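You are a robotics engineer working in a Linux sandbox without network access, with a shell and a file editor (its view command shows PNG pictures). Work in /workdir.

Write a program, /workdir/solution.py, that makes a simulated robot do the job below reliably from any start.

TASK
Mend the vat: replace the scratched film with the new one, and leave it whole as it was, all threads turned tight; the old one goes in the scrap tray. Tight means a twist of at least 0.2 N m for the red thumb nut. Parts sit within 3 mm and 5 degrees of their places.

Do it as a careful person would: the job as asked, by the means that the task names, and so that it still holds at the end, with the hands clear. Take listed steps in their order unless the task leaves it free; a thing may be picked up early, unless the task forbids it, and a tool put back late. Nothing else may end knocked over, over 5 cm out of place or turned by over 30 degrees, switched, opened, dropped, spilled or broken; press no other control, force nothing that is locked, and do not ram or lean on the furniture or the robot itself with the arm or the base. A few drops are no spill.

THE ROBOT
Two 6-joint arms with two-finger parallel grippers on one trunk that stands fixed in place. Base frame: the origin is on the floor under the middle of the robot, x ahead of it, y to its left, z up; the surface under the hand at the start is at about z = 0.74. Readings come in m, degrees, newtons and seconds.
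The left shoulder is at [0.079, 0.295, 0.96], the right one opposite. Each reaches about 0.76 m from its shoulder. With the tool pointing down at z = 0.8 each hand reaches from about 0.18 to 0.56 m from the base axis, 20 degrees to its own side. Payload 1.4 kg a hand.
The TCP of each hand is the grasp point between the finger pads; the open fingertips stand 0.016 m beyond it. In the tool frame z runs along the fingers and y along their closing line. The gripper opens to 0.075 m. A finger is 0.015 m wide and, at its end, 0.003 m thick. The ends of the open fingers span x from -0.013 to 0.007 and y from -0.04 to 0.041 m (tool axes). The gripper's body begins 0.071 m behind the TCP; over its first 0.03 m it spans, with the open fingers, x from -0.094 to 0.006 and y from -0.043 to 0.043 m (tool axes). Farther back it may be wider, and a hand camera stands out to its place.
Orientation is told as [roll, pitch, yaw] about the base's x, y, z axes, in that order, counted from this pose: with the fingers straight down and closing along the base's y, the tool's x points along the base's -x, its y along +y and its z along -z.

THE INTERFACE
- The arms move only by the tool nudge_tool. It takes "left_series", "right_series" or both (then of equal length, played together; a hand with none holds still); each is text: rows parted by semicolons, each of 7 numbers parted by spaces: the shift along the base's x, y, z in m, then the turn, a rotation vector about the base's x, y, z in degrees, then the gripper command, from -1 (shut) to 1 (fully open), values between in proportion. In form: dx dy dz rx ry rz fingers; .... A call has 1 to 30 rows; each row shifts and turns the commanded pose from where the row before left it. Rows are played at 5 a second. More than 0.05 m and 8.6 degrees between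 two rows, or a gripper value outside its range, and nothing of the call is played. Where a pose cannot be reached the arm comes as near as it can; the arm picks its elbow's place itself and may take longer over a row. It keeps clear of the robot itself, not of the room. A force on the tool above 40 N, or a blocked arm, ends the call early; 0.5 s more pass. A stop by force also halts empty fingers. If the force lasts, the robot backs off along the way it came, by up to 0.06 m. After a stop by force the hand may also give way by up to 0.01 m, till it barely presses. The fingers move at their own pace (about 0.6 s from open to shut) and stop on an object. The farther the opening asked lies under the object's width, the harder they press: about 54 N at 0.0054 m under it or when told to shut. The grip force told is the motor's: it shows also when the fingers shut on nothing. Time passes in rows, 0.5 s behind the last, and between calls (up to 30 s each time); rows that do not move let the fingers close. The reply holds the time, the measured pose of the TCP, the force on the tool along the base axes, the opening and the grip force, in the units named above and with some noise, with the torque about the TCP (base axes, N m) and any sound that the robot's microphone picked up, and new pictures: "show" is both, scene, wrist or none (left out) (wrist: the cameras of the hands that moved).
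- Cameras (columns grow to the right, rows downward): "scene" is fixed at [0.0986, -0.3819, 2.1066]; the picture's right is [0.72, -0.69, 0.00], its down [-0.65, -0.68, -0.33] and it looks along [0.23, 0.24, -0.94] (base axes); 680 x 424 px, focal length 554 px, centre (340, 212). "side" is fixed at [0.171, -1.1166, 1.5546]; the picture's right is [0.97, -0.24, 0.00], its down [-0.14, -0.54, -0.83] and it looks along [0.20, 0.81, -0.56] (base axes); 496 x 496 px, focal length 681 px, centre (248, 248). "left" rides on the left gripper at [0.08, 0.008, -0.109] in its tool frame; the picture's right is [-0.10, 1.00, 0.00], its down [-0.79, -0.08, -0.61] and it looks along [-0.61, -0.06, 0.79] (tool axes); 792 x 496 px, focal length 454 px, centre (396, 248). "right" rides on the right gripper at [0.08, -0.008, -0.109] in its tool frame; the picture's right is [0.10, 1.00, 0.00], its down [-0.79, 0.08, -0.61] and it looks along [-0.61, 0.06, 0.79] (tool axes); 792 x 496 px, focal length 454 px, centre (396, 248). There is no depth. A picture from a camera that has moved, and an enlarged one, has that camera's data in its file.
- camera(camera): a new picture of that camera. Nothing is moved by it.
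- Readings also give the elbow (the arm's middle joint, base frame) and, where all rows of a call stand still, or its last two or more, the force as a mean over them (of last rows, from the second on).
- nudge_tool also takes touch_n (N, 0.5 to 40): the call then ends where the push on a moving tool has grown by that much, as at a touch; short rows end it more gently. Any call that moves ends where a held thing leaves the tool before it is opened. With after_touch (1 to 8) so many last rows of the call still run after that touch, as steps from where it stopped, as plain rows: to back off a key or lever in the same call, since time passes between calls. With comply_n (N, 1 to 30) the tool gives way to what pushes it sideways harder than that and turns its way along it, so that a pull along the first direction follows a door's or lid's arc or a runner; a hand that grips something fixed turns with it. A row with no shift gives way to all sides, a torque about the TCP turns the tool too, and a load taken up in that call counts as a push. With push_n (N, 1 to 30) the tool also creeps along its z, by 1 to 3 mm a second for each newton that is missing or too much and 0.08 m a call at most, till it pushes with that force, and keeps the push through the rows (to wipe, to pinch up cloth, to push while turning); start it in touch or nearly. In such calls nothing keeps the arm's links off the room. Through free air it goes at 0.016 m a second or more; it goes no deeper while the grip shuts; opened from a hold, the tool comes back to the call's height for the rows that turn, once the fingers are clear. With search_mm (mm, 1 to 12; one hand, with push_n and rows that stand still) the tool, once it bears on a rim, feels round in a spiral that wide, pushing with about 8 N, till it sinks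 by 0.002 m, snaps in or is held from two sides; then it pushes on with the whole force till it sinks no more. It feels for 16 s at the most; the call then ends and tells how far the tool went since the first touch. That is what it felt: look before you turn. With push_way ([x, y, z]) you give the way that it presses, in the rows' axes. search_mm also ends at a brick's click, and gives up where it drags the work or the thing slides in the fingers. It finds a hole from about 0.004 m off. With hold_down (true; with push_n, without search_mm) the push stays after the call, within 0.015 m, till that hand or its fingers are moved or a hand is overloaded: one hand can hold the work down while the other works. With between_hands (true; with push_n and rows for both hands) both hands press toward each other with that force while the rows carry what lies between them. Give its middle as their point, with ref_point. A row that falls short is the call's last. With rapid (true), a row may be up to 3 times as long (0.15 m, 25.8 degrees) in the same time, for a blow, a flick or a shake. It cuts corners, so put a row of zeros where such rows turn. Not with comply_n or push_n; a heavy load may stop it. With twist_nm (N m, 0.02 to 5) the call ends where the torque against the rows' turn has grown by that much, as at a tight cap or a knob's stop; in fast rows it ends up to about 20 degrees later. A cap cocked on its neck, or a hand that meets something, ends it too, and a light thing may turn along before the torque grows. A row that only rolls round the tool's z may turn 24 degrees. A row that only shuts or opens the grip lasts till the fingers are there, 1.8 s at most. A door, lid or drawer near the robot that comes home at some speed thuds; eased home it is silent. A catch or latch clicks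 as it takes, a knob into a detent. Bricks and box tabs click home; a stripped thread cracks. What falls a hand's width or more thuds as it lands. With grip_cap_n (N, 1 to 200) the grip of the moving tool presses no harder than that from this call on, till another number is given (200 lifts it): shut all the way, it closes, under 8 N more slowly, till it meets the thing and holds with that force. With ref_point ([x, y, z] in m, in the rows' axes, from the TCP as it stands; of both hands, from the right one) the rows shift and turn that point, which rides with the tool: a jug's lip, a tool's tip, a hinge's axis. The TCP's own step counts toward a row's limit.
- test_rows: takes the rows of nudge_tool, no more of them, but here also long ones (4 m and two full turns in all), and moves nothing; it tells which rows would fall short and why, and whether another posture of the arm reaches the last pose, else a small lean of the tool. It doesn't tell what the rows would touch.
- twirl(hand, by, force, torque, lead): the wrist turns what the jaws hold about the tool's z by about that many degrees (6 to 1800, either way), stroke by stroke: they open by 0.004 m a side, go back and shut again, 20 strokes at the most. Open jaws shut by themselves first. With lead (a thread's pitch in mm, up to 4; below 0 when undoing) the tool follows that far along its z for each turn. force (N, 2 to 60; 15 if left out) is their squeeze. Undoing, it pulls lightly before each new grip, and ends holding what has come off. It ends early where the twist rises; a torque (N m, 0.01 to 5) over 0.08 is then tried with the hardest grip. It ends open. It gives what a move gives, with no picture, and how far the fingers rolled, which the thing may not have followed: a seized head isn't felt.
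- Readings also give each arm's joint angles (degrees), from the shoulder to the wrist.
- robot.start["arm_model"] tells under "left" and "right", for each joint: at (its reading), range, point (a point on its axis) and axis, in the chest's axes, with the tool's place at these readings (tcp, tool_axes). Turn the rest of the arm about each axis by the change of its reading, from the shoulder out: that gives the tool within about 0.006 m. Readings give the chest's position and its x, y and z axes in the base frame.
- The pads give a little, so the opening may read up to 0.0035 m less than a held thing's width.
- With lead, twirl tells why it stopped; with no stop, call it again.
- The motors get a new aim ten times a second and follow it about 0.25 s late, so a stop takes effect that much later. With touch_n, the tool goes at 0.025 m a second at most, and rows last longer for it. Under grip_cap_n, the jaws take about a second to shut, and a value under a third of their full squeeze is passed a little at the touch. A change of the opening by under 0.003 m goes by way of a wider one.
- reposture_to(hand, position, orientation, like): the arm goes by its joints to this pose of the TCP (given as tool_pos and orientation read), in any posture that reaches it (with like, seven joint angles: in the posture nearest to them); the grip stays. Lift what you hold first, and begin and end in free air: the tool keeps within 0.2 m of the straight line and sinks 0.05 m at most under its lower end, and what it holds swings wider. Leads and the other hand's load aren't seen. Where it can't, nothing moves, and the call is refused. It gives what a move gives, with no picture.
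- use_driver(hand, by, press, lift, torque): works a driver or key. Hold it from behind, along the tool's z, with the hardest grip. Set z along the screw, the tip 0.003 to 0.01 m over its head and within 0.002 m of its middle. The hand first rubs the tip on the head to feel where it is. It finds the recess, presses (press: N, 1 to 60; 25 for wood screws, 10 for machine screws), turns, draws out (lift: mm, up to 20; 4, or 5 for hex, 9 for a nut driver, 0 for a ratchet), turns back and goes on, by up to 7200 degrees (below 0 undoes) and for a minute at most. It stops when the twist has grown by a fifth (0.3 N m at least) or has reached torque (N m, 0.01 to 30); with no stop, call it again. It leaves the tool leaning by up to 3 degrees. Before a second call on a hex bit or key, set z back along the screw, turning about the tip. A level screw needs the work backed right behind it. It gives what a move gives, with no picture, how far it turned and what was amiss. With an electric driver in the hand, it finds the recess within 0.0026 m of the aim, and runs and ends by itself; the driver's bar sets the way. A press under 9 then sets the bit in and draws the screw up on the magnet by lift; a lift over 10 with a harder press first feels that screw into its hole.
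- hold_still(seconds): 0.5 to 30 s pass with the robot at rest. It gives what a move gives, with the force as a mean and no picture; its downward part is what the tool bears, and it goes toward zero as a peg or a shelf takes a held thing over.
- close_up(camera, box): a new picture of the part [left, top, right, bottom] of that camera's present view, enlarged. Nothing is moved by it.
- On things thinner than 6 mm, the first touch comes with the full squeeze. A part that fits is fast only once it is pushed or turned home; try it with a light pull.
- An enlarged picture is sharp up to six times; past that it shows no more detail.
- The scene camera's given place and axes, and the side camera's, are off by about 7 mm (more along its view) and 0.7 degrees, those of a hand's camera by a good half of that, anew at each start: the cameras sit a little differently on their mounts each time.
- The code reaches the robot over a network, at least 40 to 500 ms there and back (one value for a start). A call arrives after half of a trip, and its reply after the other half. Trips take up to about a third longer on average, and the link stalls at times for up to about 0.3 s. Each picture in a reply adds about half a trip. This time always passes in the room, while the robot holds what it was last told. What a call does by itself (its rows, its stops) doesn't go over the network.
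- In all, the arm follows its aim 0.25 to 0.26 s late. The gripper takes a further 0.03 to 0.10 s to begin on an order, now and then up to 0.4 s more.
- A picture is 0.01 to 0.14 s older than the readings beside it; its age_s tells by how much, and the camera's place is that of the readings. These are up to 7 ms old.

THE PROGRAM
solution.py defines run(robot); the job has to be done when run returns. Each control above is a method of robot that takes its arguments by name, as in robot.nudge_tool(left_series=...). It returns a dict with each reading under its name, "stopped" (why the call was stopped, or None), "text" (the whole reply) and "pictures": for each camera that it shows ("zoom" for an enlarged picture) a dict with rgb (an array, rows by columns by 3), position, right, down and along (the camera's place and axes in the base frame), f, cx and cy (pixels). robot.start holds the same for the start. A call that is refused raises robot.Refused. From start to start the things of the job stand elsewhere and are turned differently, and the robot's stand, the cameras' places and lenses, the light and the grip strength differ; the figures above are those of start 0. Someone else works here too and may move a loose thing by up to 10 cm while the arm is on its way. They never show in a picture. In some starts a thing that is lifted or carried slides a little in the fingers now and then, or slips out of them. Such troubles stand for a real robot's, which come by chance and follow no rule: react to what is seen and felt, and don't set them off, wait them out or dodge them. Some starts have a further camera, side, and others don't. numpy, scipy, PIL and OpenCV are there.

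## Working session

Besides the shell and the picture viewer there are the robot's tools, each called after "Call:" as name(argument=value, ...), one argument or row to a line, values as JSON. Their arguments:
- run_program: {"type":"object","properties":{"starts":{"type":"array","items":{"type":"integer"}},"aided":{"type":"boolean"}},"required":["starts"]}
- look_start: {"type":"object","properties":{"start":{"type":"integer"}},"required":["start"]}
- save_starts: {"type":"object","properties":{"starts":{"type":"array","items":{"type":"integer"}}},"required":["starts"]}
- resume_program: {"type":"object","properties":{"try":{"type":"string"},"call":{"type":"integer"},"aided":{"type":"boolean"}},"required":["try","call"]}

Start 0 reads:
t: 0.0
left_tool_pos: [0.3262, 0.2215, 0.9947]
left_orientation: [-0.3, 0.2, 0.0]
left_wrist_force: [-0.1, 0.5, 0.2]
left_ft_torque: [0.02, 0.0, 0.01]
left_opening: 0.0749
left_finger_force: 0.0
left_joint angles: [14.1, 10.6, 0.0, 89.7, 79.8, 89.6, 14.0]
left_elbow: [0.1269, 0.283, 1.219]
right_tool_pos: [0.322, -0.0849, 0.9613]
right_orientation: [0.4, 0.2, 0.1]
right_wrist_force: [-0.4, 1.0, -0.4]
right_ft_torque: [0.0, 0.0, 0.03]
right_opening: 0.0749
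right_finger_force: 0.0
right_joint angles: [34.9, 22.7, 0.0, 81.6, 75.7, 89.6, 34.8]
right_elbow: [0.16, -0.23, 1.2041]
chest position: [0.0001, -0.0, 0.96]
chest axes: [[1.0, 0.0, 0.0], [0.0, 1.0, 0.0], [0.0, 0.0, 1.0]]
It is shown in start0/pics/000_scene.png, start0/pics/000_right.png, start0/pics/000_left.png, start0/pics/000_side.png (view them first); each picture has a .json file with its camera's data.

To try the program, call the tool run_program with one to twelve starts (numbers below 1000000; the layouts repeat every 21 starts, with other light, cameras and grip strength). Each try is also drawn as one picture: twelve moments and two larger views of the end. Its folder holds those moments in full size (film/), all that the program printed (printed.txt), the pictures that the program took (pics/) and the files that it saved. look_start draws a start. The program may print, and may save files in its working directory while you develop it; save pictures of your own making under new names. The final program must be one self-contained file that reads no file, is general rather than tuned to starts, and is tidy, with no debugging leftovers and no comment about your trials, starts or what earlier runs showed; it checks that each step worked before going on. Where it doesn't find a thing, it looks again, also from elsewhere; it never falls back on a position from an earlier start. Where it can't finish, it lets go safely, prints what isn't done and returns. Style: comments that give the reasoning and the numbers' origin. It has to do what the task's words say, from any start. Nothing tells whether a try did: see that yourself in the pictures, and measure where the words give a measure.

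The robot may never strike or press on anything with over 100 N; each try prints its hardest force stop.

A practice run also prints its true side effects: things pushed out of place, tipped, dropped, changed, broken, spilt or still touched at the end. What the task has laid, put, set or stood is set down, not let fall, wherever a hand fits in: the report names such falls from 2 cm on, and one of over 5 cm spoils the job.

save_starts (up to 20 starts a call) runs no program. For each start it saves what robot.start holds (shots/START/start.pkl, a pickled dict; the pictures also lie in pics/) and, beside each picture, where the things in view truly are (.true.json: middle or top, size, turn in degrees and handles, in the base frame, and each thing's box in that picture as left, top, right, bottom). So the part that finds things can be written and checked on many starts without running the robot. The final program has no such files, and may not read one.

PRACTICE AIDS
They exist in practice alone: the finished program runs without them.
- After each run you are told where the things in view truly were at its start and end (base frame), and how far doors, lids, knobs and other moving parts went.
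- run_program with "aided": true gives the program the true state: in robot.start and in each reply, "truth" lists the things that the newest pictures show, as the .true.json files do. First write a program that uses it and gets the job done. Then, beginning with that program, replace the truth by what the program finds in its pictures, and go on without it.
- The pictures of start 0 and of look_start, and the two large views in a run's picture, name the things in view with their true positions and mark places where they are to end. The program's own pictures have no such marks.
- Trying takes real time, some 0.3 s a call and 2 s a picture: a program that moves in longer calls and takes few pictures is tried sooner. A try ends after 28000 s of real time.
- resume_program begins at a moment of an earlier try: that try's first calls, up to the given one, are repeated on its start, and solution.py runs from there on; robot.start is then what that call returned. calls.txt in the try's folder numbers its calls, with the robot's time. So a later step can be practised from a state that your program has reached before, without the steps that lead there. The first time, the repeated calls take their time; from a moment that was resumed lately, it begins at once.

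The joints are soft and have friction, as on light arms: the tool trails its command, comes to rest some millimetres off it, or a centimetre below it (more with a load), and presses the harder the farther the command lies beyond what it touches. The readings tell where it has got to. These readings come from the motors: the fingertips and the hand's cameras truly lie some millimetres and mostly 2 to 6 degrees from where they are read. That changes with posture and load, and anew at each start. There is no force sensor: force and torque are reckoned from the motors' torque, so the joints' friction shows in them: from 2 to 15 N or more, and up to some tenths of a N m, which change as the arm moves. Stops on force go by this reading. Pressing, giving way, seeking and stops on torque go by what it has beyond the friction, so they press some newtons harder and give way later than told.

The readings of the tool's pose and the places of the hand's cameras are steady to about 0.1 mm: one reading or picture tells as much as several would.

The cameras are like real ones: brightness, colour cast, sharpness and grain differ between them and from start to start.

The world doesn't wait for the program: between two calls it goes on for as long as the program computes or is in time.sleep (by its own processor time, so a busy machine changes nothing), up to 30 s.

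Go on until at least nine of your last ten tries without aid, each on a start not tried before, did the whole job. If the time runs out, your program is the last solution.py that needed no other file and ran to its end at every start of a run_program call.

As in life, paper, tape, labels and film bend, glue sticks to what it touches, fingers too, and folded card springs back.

```bash
cd /workdir; ls -laR . | head -50; cat start0/pics/*.json; nproc; free -g; python3 -V
```

```text
.:
total 16
drwxr-xr-x  4 agent agent 4096 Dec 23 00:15 .
drwxr-xr-x 22 root  root  4096 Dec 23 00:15 ..
drwxr-xr-x  2 agent agent 4096 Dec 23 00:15 pics
drwxr-xr-x  3 agent agent 4096 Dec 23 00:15 start0

./pics:
total 8
drwxr-xr-x 2 agent agent 4096 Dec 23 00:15 .
drwxr-xr-x 4 agent agent 4096 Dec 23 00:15 ..

./start0:
total 12
drwxr-xr-x 3 agent agent 4096 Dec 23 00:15 .
drwxr-xr-x 4 agent agent 4096 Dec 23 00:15 ..
drwxr-xr-x 2 agent agent 4096 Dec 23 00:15 pics

./start0/pics:
total 1760
drwxr-xr-x 2 agent agent   4096 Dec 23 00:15 .
drwxr-xr-x 3 agent agent   4096 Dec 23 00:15 ..
-rw-r--r-- 1 agent agent    200 Jan  1  1970 000_left.json
-rw-r--r-- 1 agent agent 501348 Jan  1  1970 000_left.png
-rw-r--r-- 1 agent agent    198 Jan  1  1970 000_right.json
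-rw-r--r-- 1 agent agent 416196 Jan  1  1970 000_right.png
-rw-r--r-- 1 agent agent    199 Jan  1  1970 000_scene.json
-rw-r--r-- 1 agent agent 423623 Jan  1  1970 000_scene.png
-rw-r--r-- 1 agent agent    198 Jan  1  1970 000_side.json
-rw-r--r-- 1 agent agent 427675 Jan  1  1970 000_side.png
{"position": [0.2464, 0.2292, 1.1038], "right": [0.0999, 0.9949, -0.0065], "down": [0.7886, -0.0752, 0.6103], "along": [0.6068, -0.0661, -0.7921], "f": 453.5, "cx": 396.0, "cy": 248.0, "age_s": 0.107}{"position": [0.2426, -0.0936, 1.0705], "right": [-0.0983, 0.9952, 0.0063], "down": [0.7891, 0.074, 0.6098], "along": [0.6065, 0.0648, -0.7925], "f": 453.5, "cx": 396.0, "cy": 248.0, "age_s": 0.096}{"position": [0.0986, -0.3819, 2.1066], "right": [0.7233, -0.6905, 0.0], "down": [-0.6513, -0.6822, -0.3324], "along": [0.2295, 0.2404, -0.9431], "f": 553.7, "cx": 340.0, "cy": 212.0, "age_s": 0.109}{"position": [0.171, -1.1166, 1.5546], "right": [0.9698, -0.2439, 0.0], "down": [-0.1354, -0.5384, -0.8318], "along": [0.2029, 0.8066, -0.5551], "f": 681.4, "cx": 248.0, "cy": 248.0, "age_s": 0.103}2
               total        used        free      shared  buff/cache   available
Mem:               3           0           3           0           0           3
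Swap:              0           0           0
Python 3.13.15
```

View /workdir/start0/pics/000_scene.png

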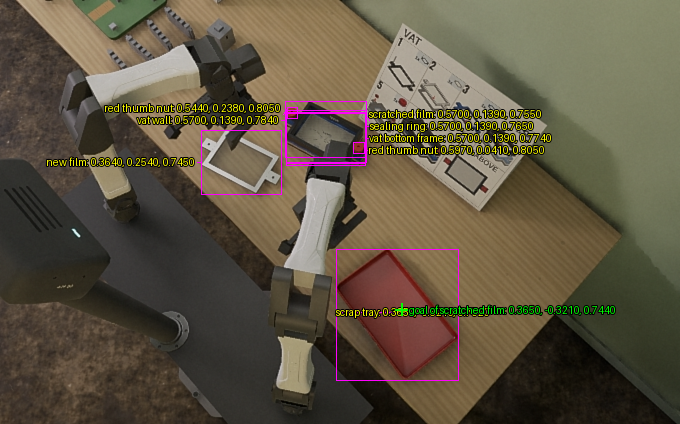

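View /workdir/start0/pics/000_right.png

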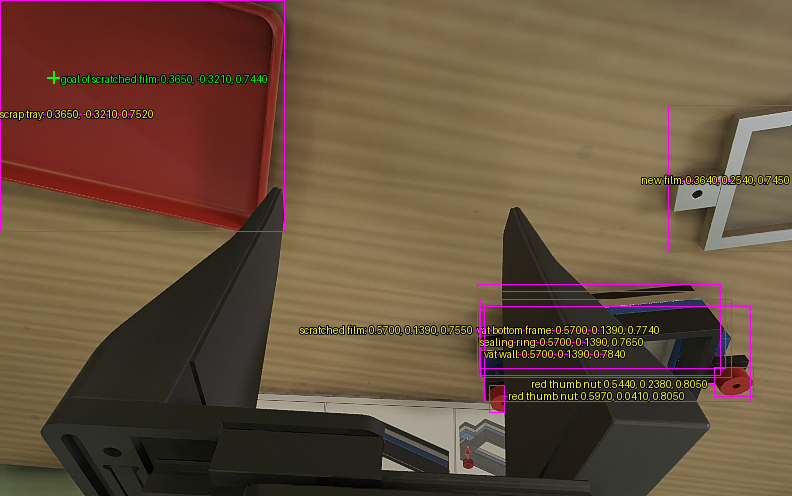

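View /workdir/start0/pics/000_left.png

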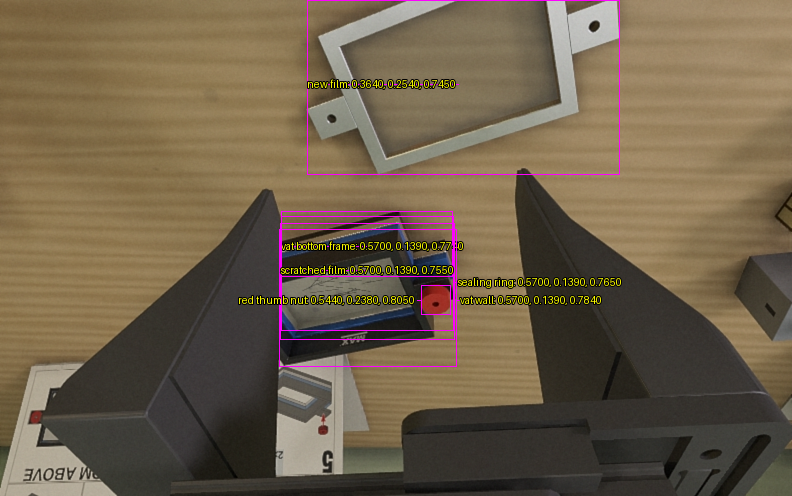

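View /workdir/start0/pics/000_side.png

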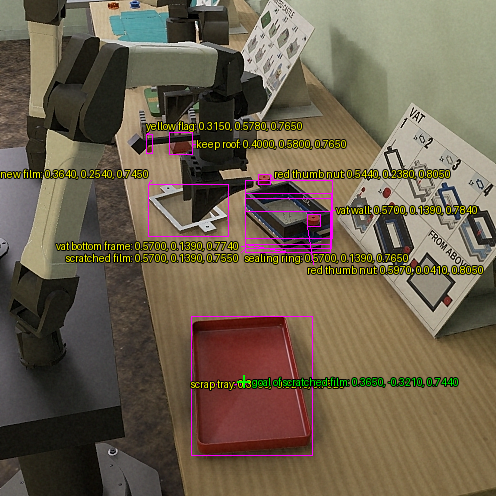

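Call:
save_starts(
  starts=[0,1,2,3,4,5,6,7,8,9,10,11,12,13,14,15,16,17,18,19],
)

```text
shots/0: start.pkl, pics/000_scene.true.json, pics/000_right.true.json, pics/000_left.true.json, pics/000_side.true.json
shots/1: start.pkl, pics/000_scene.true.json, pics/000_right.true.json, pics/000_left.true.json, pics/000_side.true.json
shots/2: start.pkl, pics/000_scene.true.json, pics/000_right.true.json, pics/000_left.true.json, pics/000_side.true.json
shots/3: start.pkl, pics/000_scene.true.json, pics/000_right.true.json, pics/000_left.true.json, pics/000_side.true.json
shots/4: start.pkl, pics/000_scene.true.json, pics/000_right.true.json, pics/000_left.true.json, pics/000_side.true.json
shots/5: start.pkl, pics/000_scene.true.json, pics/000_right.true.json, pics/000_left.true.json, pics/000_side.true.json
shots/6: start.pkl, pics/000_scene.true.json, pics/000_right.true.json, pics/000_left.true.json, pics/000_side.true.json
shots/7: start.pkl, pics/000_scene.true.json, pics/000_right.true.json, pics/000_left.true.json, pics/000_side.true.json
shots/8: start.pkl, pics/000_scene.true.json, pics/000_right.true.json, pics/000_left.true.json, pics/000_side.true.json
shots/9: start.pkl, pics/000_scene.true.json, pics/000_right.true.json, pics/000_left.true.json, pics/000_side.true.json
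shots/10: start.pkl, pics/000_scene.true.json, pics/000_right.true.json, pics/000_left.true.json, pics/000_side.true.json
shots/11: start.pkl, pics/000_scene.true.json, pics/000_right.true.json, pics/000_left.true.json, pics/000_side.true.json
shots/12: start.pkl, pics/000_scene.true.json, pics/000_right.true.json, pics/000_left.true.json, pics/000_side.true.json
shots/13: start.pkl, pics/000_scene.true.json, pics/000_right.true.json, pics/000_left.true.json, pics/000_side.true.json
shots/14: start.pkl, pics/000_scene.true.json, pics/000_right.true.json, pics/000_left.true.json, pics/000_side.true.json
shots/15: start.pkl, pics/000_scene.true.json, pics/000_right.true.json, pics/000_left.true.json, pics/000_side.true.json
shots/16: start.pkl, pics/000_scene.true.json, pics/000_right.true.json, pics/000_left.true.json, pics/000_side.true.json
shots/17: start.pkl, pics/000_scene.true.json, pics/000_right.true.json, pics/000_left.true.json, pics/000_side.true.json
shots/18: start.pkl, pics/000_scene.true.json, pics/000_right.true.json, pics/000_left.true.json, pics/000_side.true.json
shots/19: start.pkl, pics/000_scene.true.json, pics/000_right.true.json, pics/000_left.true.json, pics/000_side.true.json
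```

Call:
save_starts(
  starts=[20,21,22,23,24,25,26,27,28,29,30,31,32,33,34,35,36,37,38,39],
)

```text
shots/20: start.pkl, pics/000_scene.true.json, pics/000_right.true.json, pics/000_left.true.json, pics/000_side.true.json
shots/21: start.pkl, pics/000_scene.true.json, pics/000_right.true.json, pics/000_left.true.json, pics/000_side.true.json
shots/22: start.pkl, pics/000_scene.true.json, pics/000_right.true.json, pics/000_left.true.json, pics/000_side.true.json
shots/23: start.pkl, pics/000_scene.true.json, pics/000_right.true.json, pics/000_left.true.json, pics/000_side.true.json
shots/24: start.pkl, pics/000_scene.true.json, pics/000_right.true.json, pics/000_left.true.json, pics/000_side.true.json
shots/25: start.pkl, pics/000_scene.true.json, pics/000_right.true.json, pics/000_left.true.json, pics/000_side.true.json
shots/26: start.pkl, pics/000_scene.true.json, pics/000_right.true.json, pics/000_left.true.json, pics/000_side.true.json
shots/27: start.pkl, pics/000_scene.true.json, pics/000_right.true.json, pics/000_left.true.json, pics/000_side.true.json
shots/28: start.pkl, pics/000_scene.true.json, pics/000_right.true.json, pics/000_left.true.json, pics/000_side.true.json
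shots/29: start.pkl, pics/000_scene.true.json, pics/000_right.true.json, pics/000_left.true.json, pics/000_side.true.json
shots/30: start.pkl, pics/000_scene.true.json, pics/000_right.true.json, pics/000_left.true.json, pics/000_side.true.json
shots/31: start.pkl, pics/000_scene.true.json, pics/000_right.true.json, pics/000_left.true.json, pics/000_side.true.json
shots/32: start.pkl, pics/000_scene.true.json, pics/000_right.true.json, pics/000_left.true.json, pics/000_side.true.json
shots/33: start.pkl, pics/000_scene.true.json, pics/000_right.true.json, pics/000_left.true.json, pics/000_side.true.json
shots/34: start.pkl, pics/000_scene.true.json, pics/000_right.true.json, pics/000_left.true.json, pics/000_side.true.json
shots/35: start.pkl, pics/000_scene.true.json, pics/000_right.true.json, pics/000_left.true.json, pics/000_side.true.json
shots/36: start.pkl, pics/000_scene.true.json, pics/000_right.true.json, pics/000_left.true.json, pics/000_side.true.json
shots/37: start.pkl, pics/000_scene.true.json, pics/000_right.true.json, pics/000_left.true.json, pics/000_side.true.json
shots/38: start.pkl, pics/000_scene.true.json, pics/000_right.true.json, pics/000_left.true.json, pics/000_side.true.json
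shots/39: start.pkl, pics/000_scene.true.json, pics/000_right.true.json, pics/000_left.true.json, pics/000_side.true.json
```

```bash
cd /workdir; ls shots/0 shots/0/pics; cat shots/0/pics/000_scene.true.json; echo; python3 -c "
import pickle
s=pickle.load(open('shots/0/start.pkl','rb'))
for k,v in s.items():
    if k=='pictures':
        for c,p in v.items(): print(c,{a:(b.shape if a=='rgb' else b) for a,b in p.items()})
    else: print(k,repr(v))
"; pip list 2>/dev/null
```

```text
shots/0:
pics
start.pkl

shots/0/pics:
000_left.json
000_left.png
000_left.true.json
000_right.json
000_right.png
000_right.true.json
000_scene.json
000_scene.png
000_scene.true.json
000_side.json
000_side.png
000_side.true.json
{"time_s": 0.0, "things": [{"name": "vat bottom frame", "centre": [0.57, 0.139, 0.774], "size": [0.236, 0.12, 0.067], "yaw": -75.0, "tilt": 0, "foot_top_z": [0.74, 0.807], "box": [286, 112, 365, 165]}, {"name": "new film", "centre": [0.364, 0.254, 0.745], "size": [0.236, 0.12, 0.01], "yaw": -73.0, "tilt": 0, "foot_top_z": [0.74, 0.75], "box": [201, 130, 281, 194]}, {"name": "sealing ring", "centre": [0.57, 0.139, 0.765], "size": [0.236, 0.12, 0.01], "yaw": -75.0, "tilt": 0, "foot_top_z": [0.76, 0.77], "box": [286, 110, 366, 162]}, {"name": "vat wall", "centre": [0.57, 0.139, 0.784], "size": [0.236, 0.12, 0.028], "yaw": -75.0, "tilt": 0, "foot_top_z": [0.77, 0.798], "box": [285, 101, 366, 157]}, {"name": "red thumb nut", "centre": [0.544, 0.238, 0.805], "size": [0.027, 0.027, 0.015], "yaw": -75.0, "tilt": 0, "foot_top_z": [0.798, 0.813], "box": [287, 107, 297, 118]}, {"name": "red thumb nut", "centre": [0.597, 0.041, 0.805], "size": [0.027, 0.027, 0.015], "yaw": -75.0, "tilt": 0, "foot_top_z": [0.798, 0.813], "box": [353, 142, 364, 153]}, {"name": "scratched film",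 "centre": [0.57, 0.139, 0.755], "size": [0.236, 0.12, 0.01], "yaw": -75.0, "tilt": 0, "foot_top_z": [0.75, 0.76], "box": [286, 113, 365, 163]}, {"name": "scrap tray", "top": [0.365, -0.321, 0.744], "size": [0.268, 0.158], "yaw": -98.0}, {"name": "scrap tray", "centre": [0.365, -0.321, 0.752], "size": [0.28, 0.17, 0.025], "yaw": -98.0, "tilt": 0, "foot_top_z": [0.74, 0.765], "box": [336, 249, 458, 380]}, {"name": "yellow flag", "centre": [0.315, 0.578, 0.765], "size": [0.03, 0.015, 0.05], "yaw": -90.0, "tilt": 0, "foot_top_z": [0.74, 0.79]}, {"name": "keep roof", "centre": [0.4, 0.58, 0.765], "size": [0.052, 0.052, 0.05], "yaw": -86.0, "tilt": 0, "foot_top_z": [0.74, 0.79]}]}
stopped None
text 't: 0.0\nleft_tool_pos: [0.3262, 0.2215, 0.9947]\nleft_orientation: [-0.3, 0.2, 0.0]\nleft_wrist_force: [-0.1, 0.5, 0.2]\nleft_ft_torque: [0.02, 0.0, 0.01]\nleft_opening: 0.0749\nleft_finger_force: 0.0\nleft_joint angles: [14.1, 10.6, 0.0, 89.7, 79.8, 89.6, 14.0]\nleft_elbow: [0.1269, 0.283, 1.219]\nright_tool_pos: [0.322, -0.0849, 0.9613]\nright_orientation: [0.4, 0.2, 0.1]\nright_wrist_force: [-0.4, 1.0, -0.4]\nright_ft_torque: [0.0, 0.0, 0.03]\nright_opening: 0.0749\nright_finger_force: 0.0\nright_joint angles: [34.9, 22.7, 0.0, 81.6, 75.7, 89.6, 34.8]\nright_elbow: [0.16, -0.23, 1.2041]\nchest position: [0.0001, -0.0, 0.96]\nchest axes: [[1.0, 0.0, 0.0], [0.0, 1.0, 0.0], [0.0, 0.0, 1.0]]'
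t 0.0
left_tool_pos [0.3262, 0.2215, 0.9947]
left_orientation [-0.3, 0.2, 0.0]
left_wrist_force [-0.1, 0.5, 0.2]
left_ft_torque [0.02, 0.0, 0.01]
left_opening 0.0749
left_finger_force 0.0
left_joint angles [14.1, 10.6, 0.0, 89.7, 79.8, 89.6, 14.0]
left_elbow [0.1269, 0.283, 1.219]
right_tool_pos [0.322, -0.0849, 0.9613]
right_orientation [0.4, 0.2, 0.1]
right_wrist_force [-0.4, 1.0, -0.4]
right_ft_torque [0.0, 0.0, 0.03]
right_opening 0.0749
right_finger_force 0.0
right_joint angles [34.9, 22.7, 0.0, 81.6, 75.7, 89.6, 34.8]
right_elbow [0.16, -0.23, 1.2041]
chest position [0.0001, -0.0, 0.96]
chest axes [[1.0, 0.0, 0.0], [0.0, 1.0, 0.0], [0.0, 0.0, 1.0]]
scene {'position': array([ 0.0986, -0.3819,  2.1066]), 'right': array([ 0.7233, -0.6905,  0.    ]), 'down': array([-0.6513, -0.6822, -0.3324]), 'along': array([ 0.2295,  0.2404, -0.9431]), 'f': 553.7, 'cx': 340.0, 'cy': 212.0, 'age_s': 0.109, 'rgb': (424, 680, 3)}
right {'position': array([ 0.2426, -0.0936,  1.0705]), 'right': array([-0.0983,  0.9952,  0.0063]), 'down': array([0.7891, 0.074 , 0.6098]), 'along': array([ 0.6065,  0.0648, -0.7925]), 'f': 453.5, 'cx': 396.0, 'cy': 248.0, 'age_s': 0.096, 'rgb': (496, 792, 3)}
left {'position': array([0.2464, 0.2292, 1.1038]), 'right': array([ 0.0999,  0.9949, -0.0065]), 'down': array([ 0.7886, -0.0752,  0.6103]), 'along': array([ 0.6068, -0.0661, -0.7921]), 'f': 453.5, 'cx': 396.0, 'cy': 248.0, 'age_s': 0.107, 'rgb': (496, 792, 3)}
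side {'position': array([ 0.171 , -1.1166,  1.5546]), 'right': array([ 0.9698, -0.2439,  0.    ]), 'down': array([-0.1354, -0.5384, -0.8318]), 'along': array([ 0.2029,  0.8066, -0.5551]), 'f': 681.4, 'cx': 248.0, 'cy': 248.0, 'age_s': 0.103, 'rgb': (496, 496, 3)}
arm_model {'left': {'at': [14.06, 10.63, 0.0, 89.66, 79.81, 89.65, 14.01], 'range': [[-148.0, 173.0], [-88.0, 118.0], [0.0, 0.0], [2.0, 175.0], [-88.0, 88.0], [2.0, 178.0], [-118.0, 118.0]], 'point': [[0.06, 0.3, -0.0409], [0.0794, 0.2951, 0.0], [0.0794, 0.2951, 0.0], [0.1266, 0.2833, 0.2595], [0.3709, 0.2221, 0.2747], [0.4091, 0.2126, 0.2007], [0.3707, 0.222, 0.1654]], 'axis': [[0.0, 0.0, -1.0], [0.2429, 0.97, 0.0], [0.0, 0.0, 0.0], [0.2429, 0.97, 0.0], [0.2429, 0.97, 0.0], [0.97, -0.2429, -0.0017], [0.0032, 0.0056, 1.0]], 'slides': [False, False, False, False, False, False, False], 'tcp': [0.3262, 0.2213, 0.0346], 'tool_axes': [[-1.0, 0.0008, 0.0032], [0.0008, 1.0, -0.0056], [-0.0032, -0.0056, -1.0]]}, 'right': {'at': [34.92, 22.69, 0.0, 81.58, 75.71, 89.57, 34.79], 'range': [[-148.0, 173.0], [-88.0, 118.0], [0.0, 0.0], [2.0, 175.0], [-88.0, 88.0], [2.0, 178.0], [-118.0, 118.0]], 'point': [[0.06, -0.3, -0.0409], [0.0764, -0.2885, 0.0], [0.0764, -0.2885, 0.0], [0.1599, -0.2302, 0.2436], [0.3667, -0.0858, 0.2413], [0.3991, -0.0632, 0.1673], [0.3666, -0.0856, 0.132]], 'axis': [[0.0, 0.0, 1.0], [-0.5725, 0.8199, 0.0], [0.0, 0.0, 0.0], [-0.5725, 0.8199, 0.0], [-0.5725, 0.8199, 0.0], [-0.8199, -0.5725, -0.0003], [-0.004, 0.0063, -1.0]], 'slides': [False, False, False, False, False, False, False], 'tcp': [0.3221, -0.0849, 0.0012], 'tool_axes': [[-1.0, -0.0024, 0.004], [-0.0024, 1.0, 0.0063], [-0.004, 0.0063, -1.0]]}}
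```

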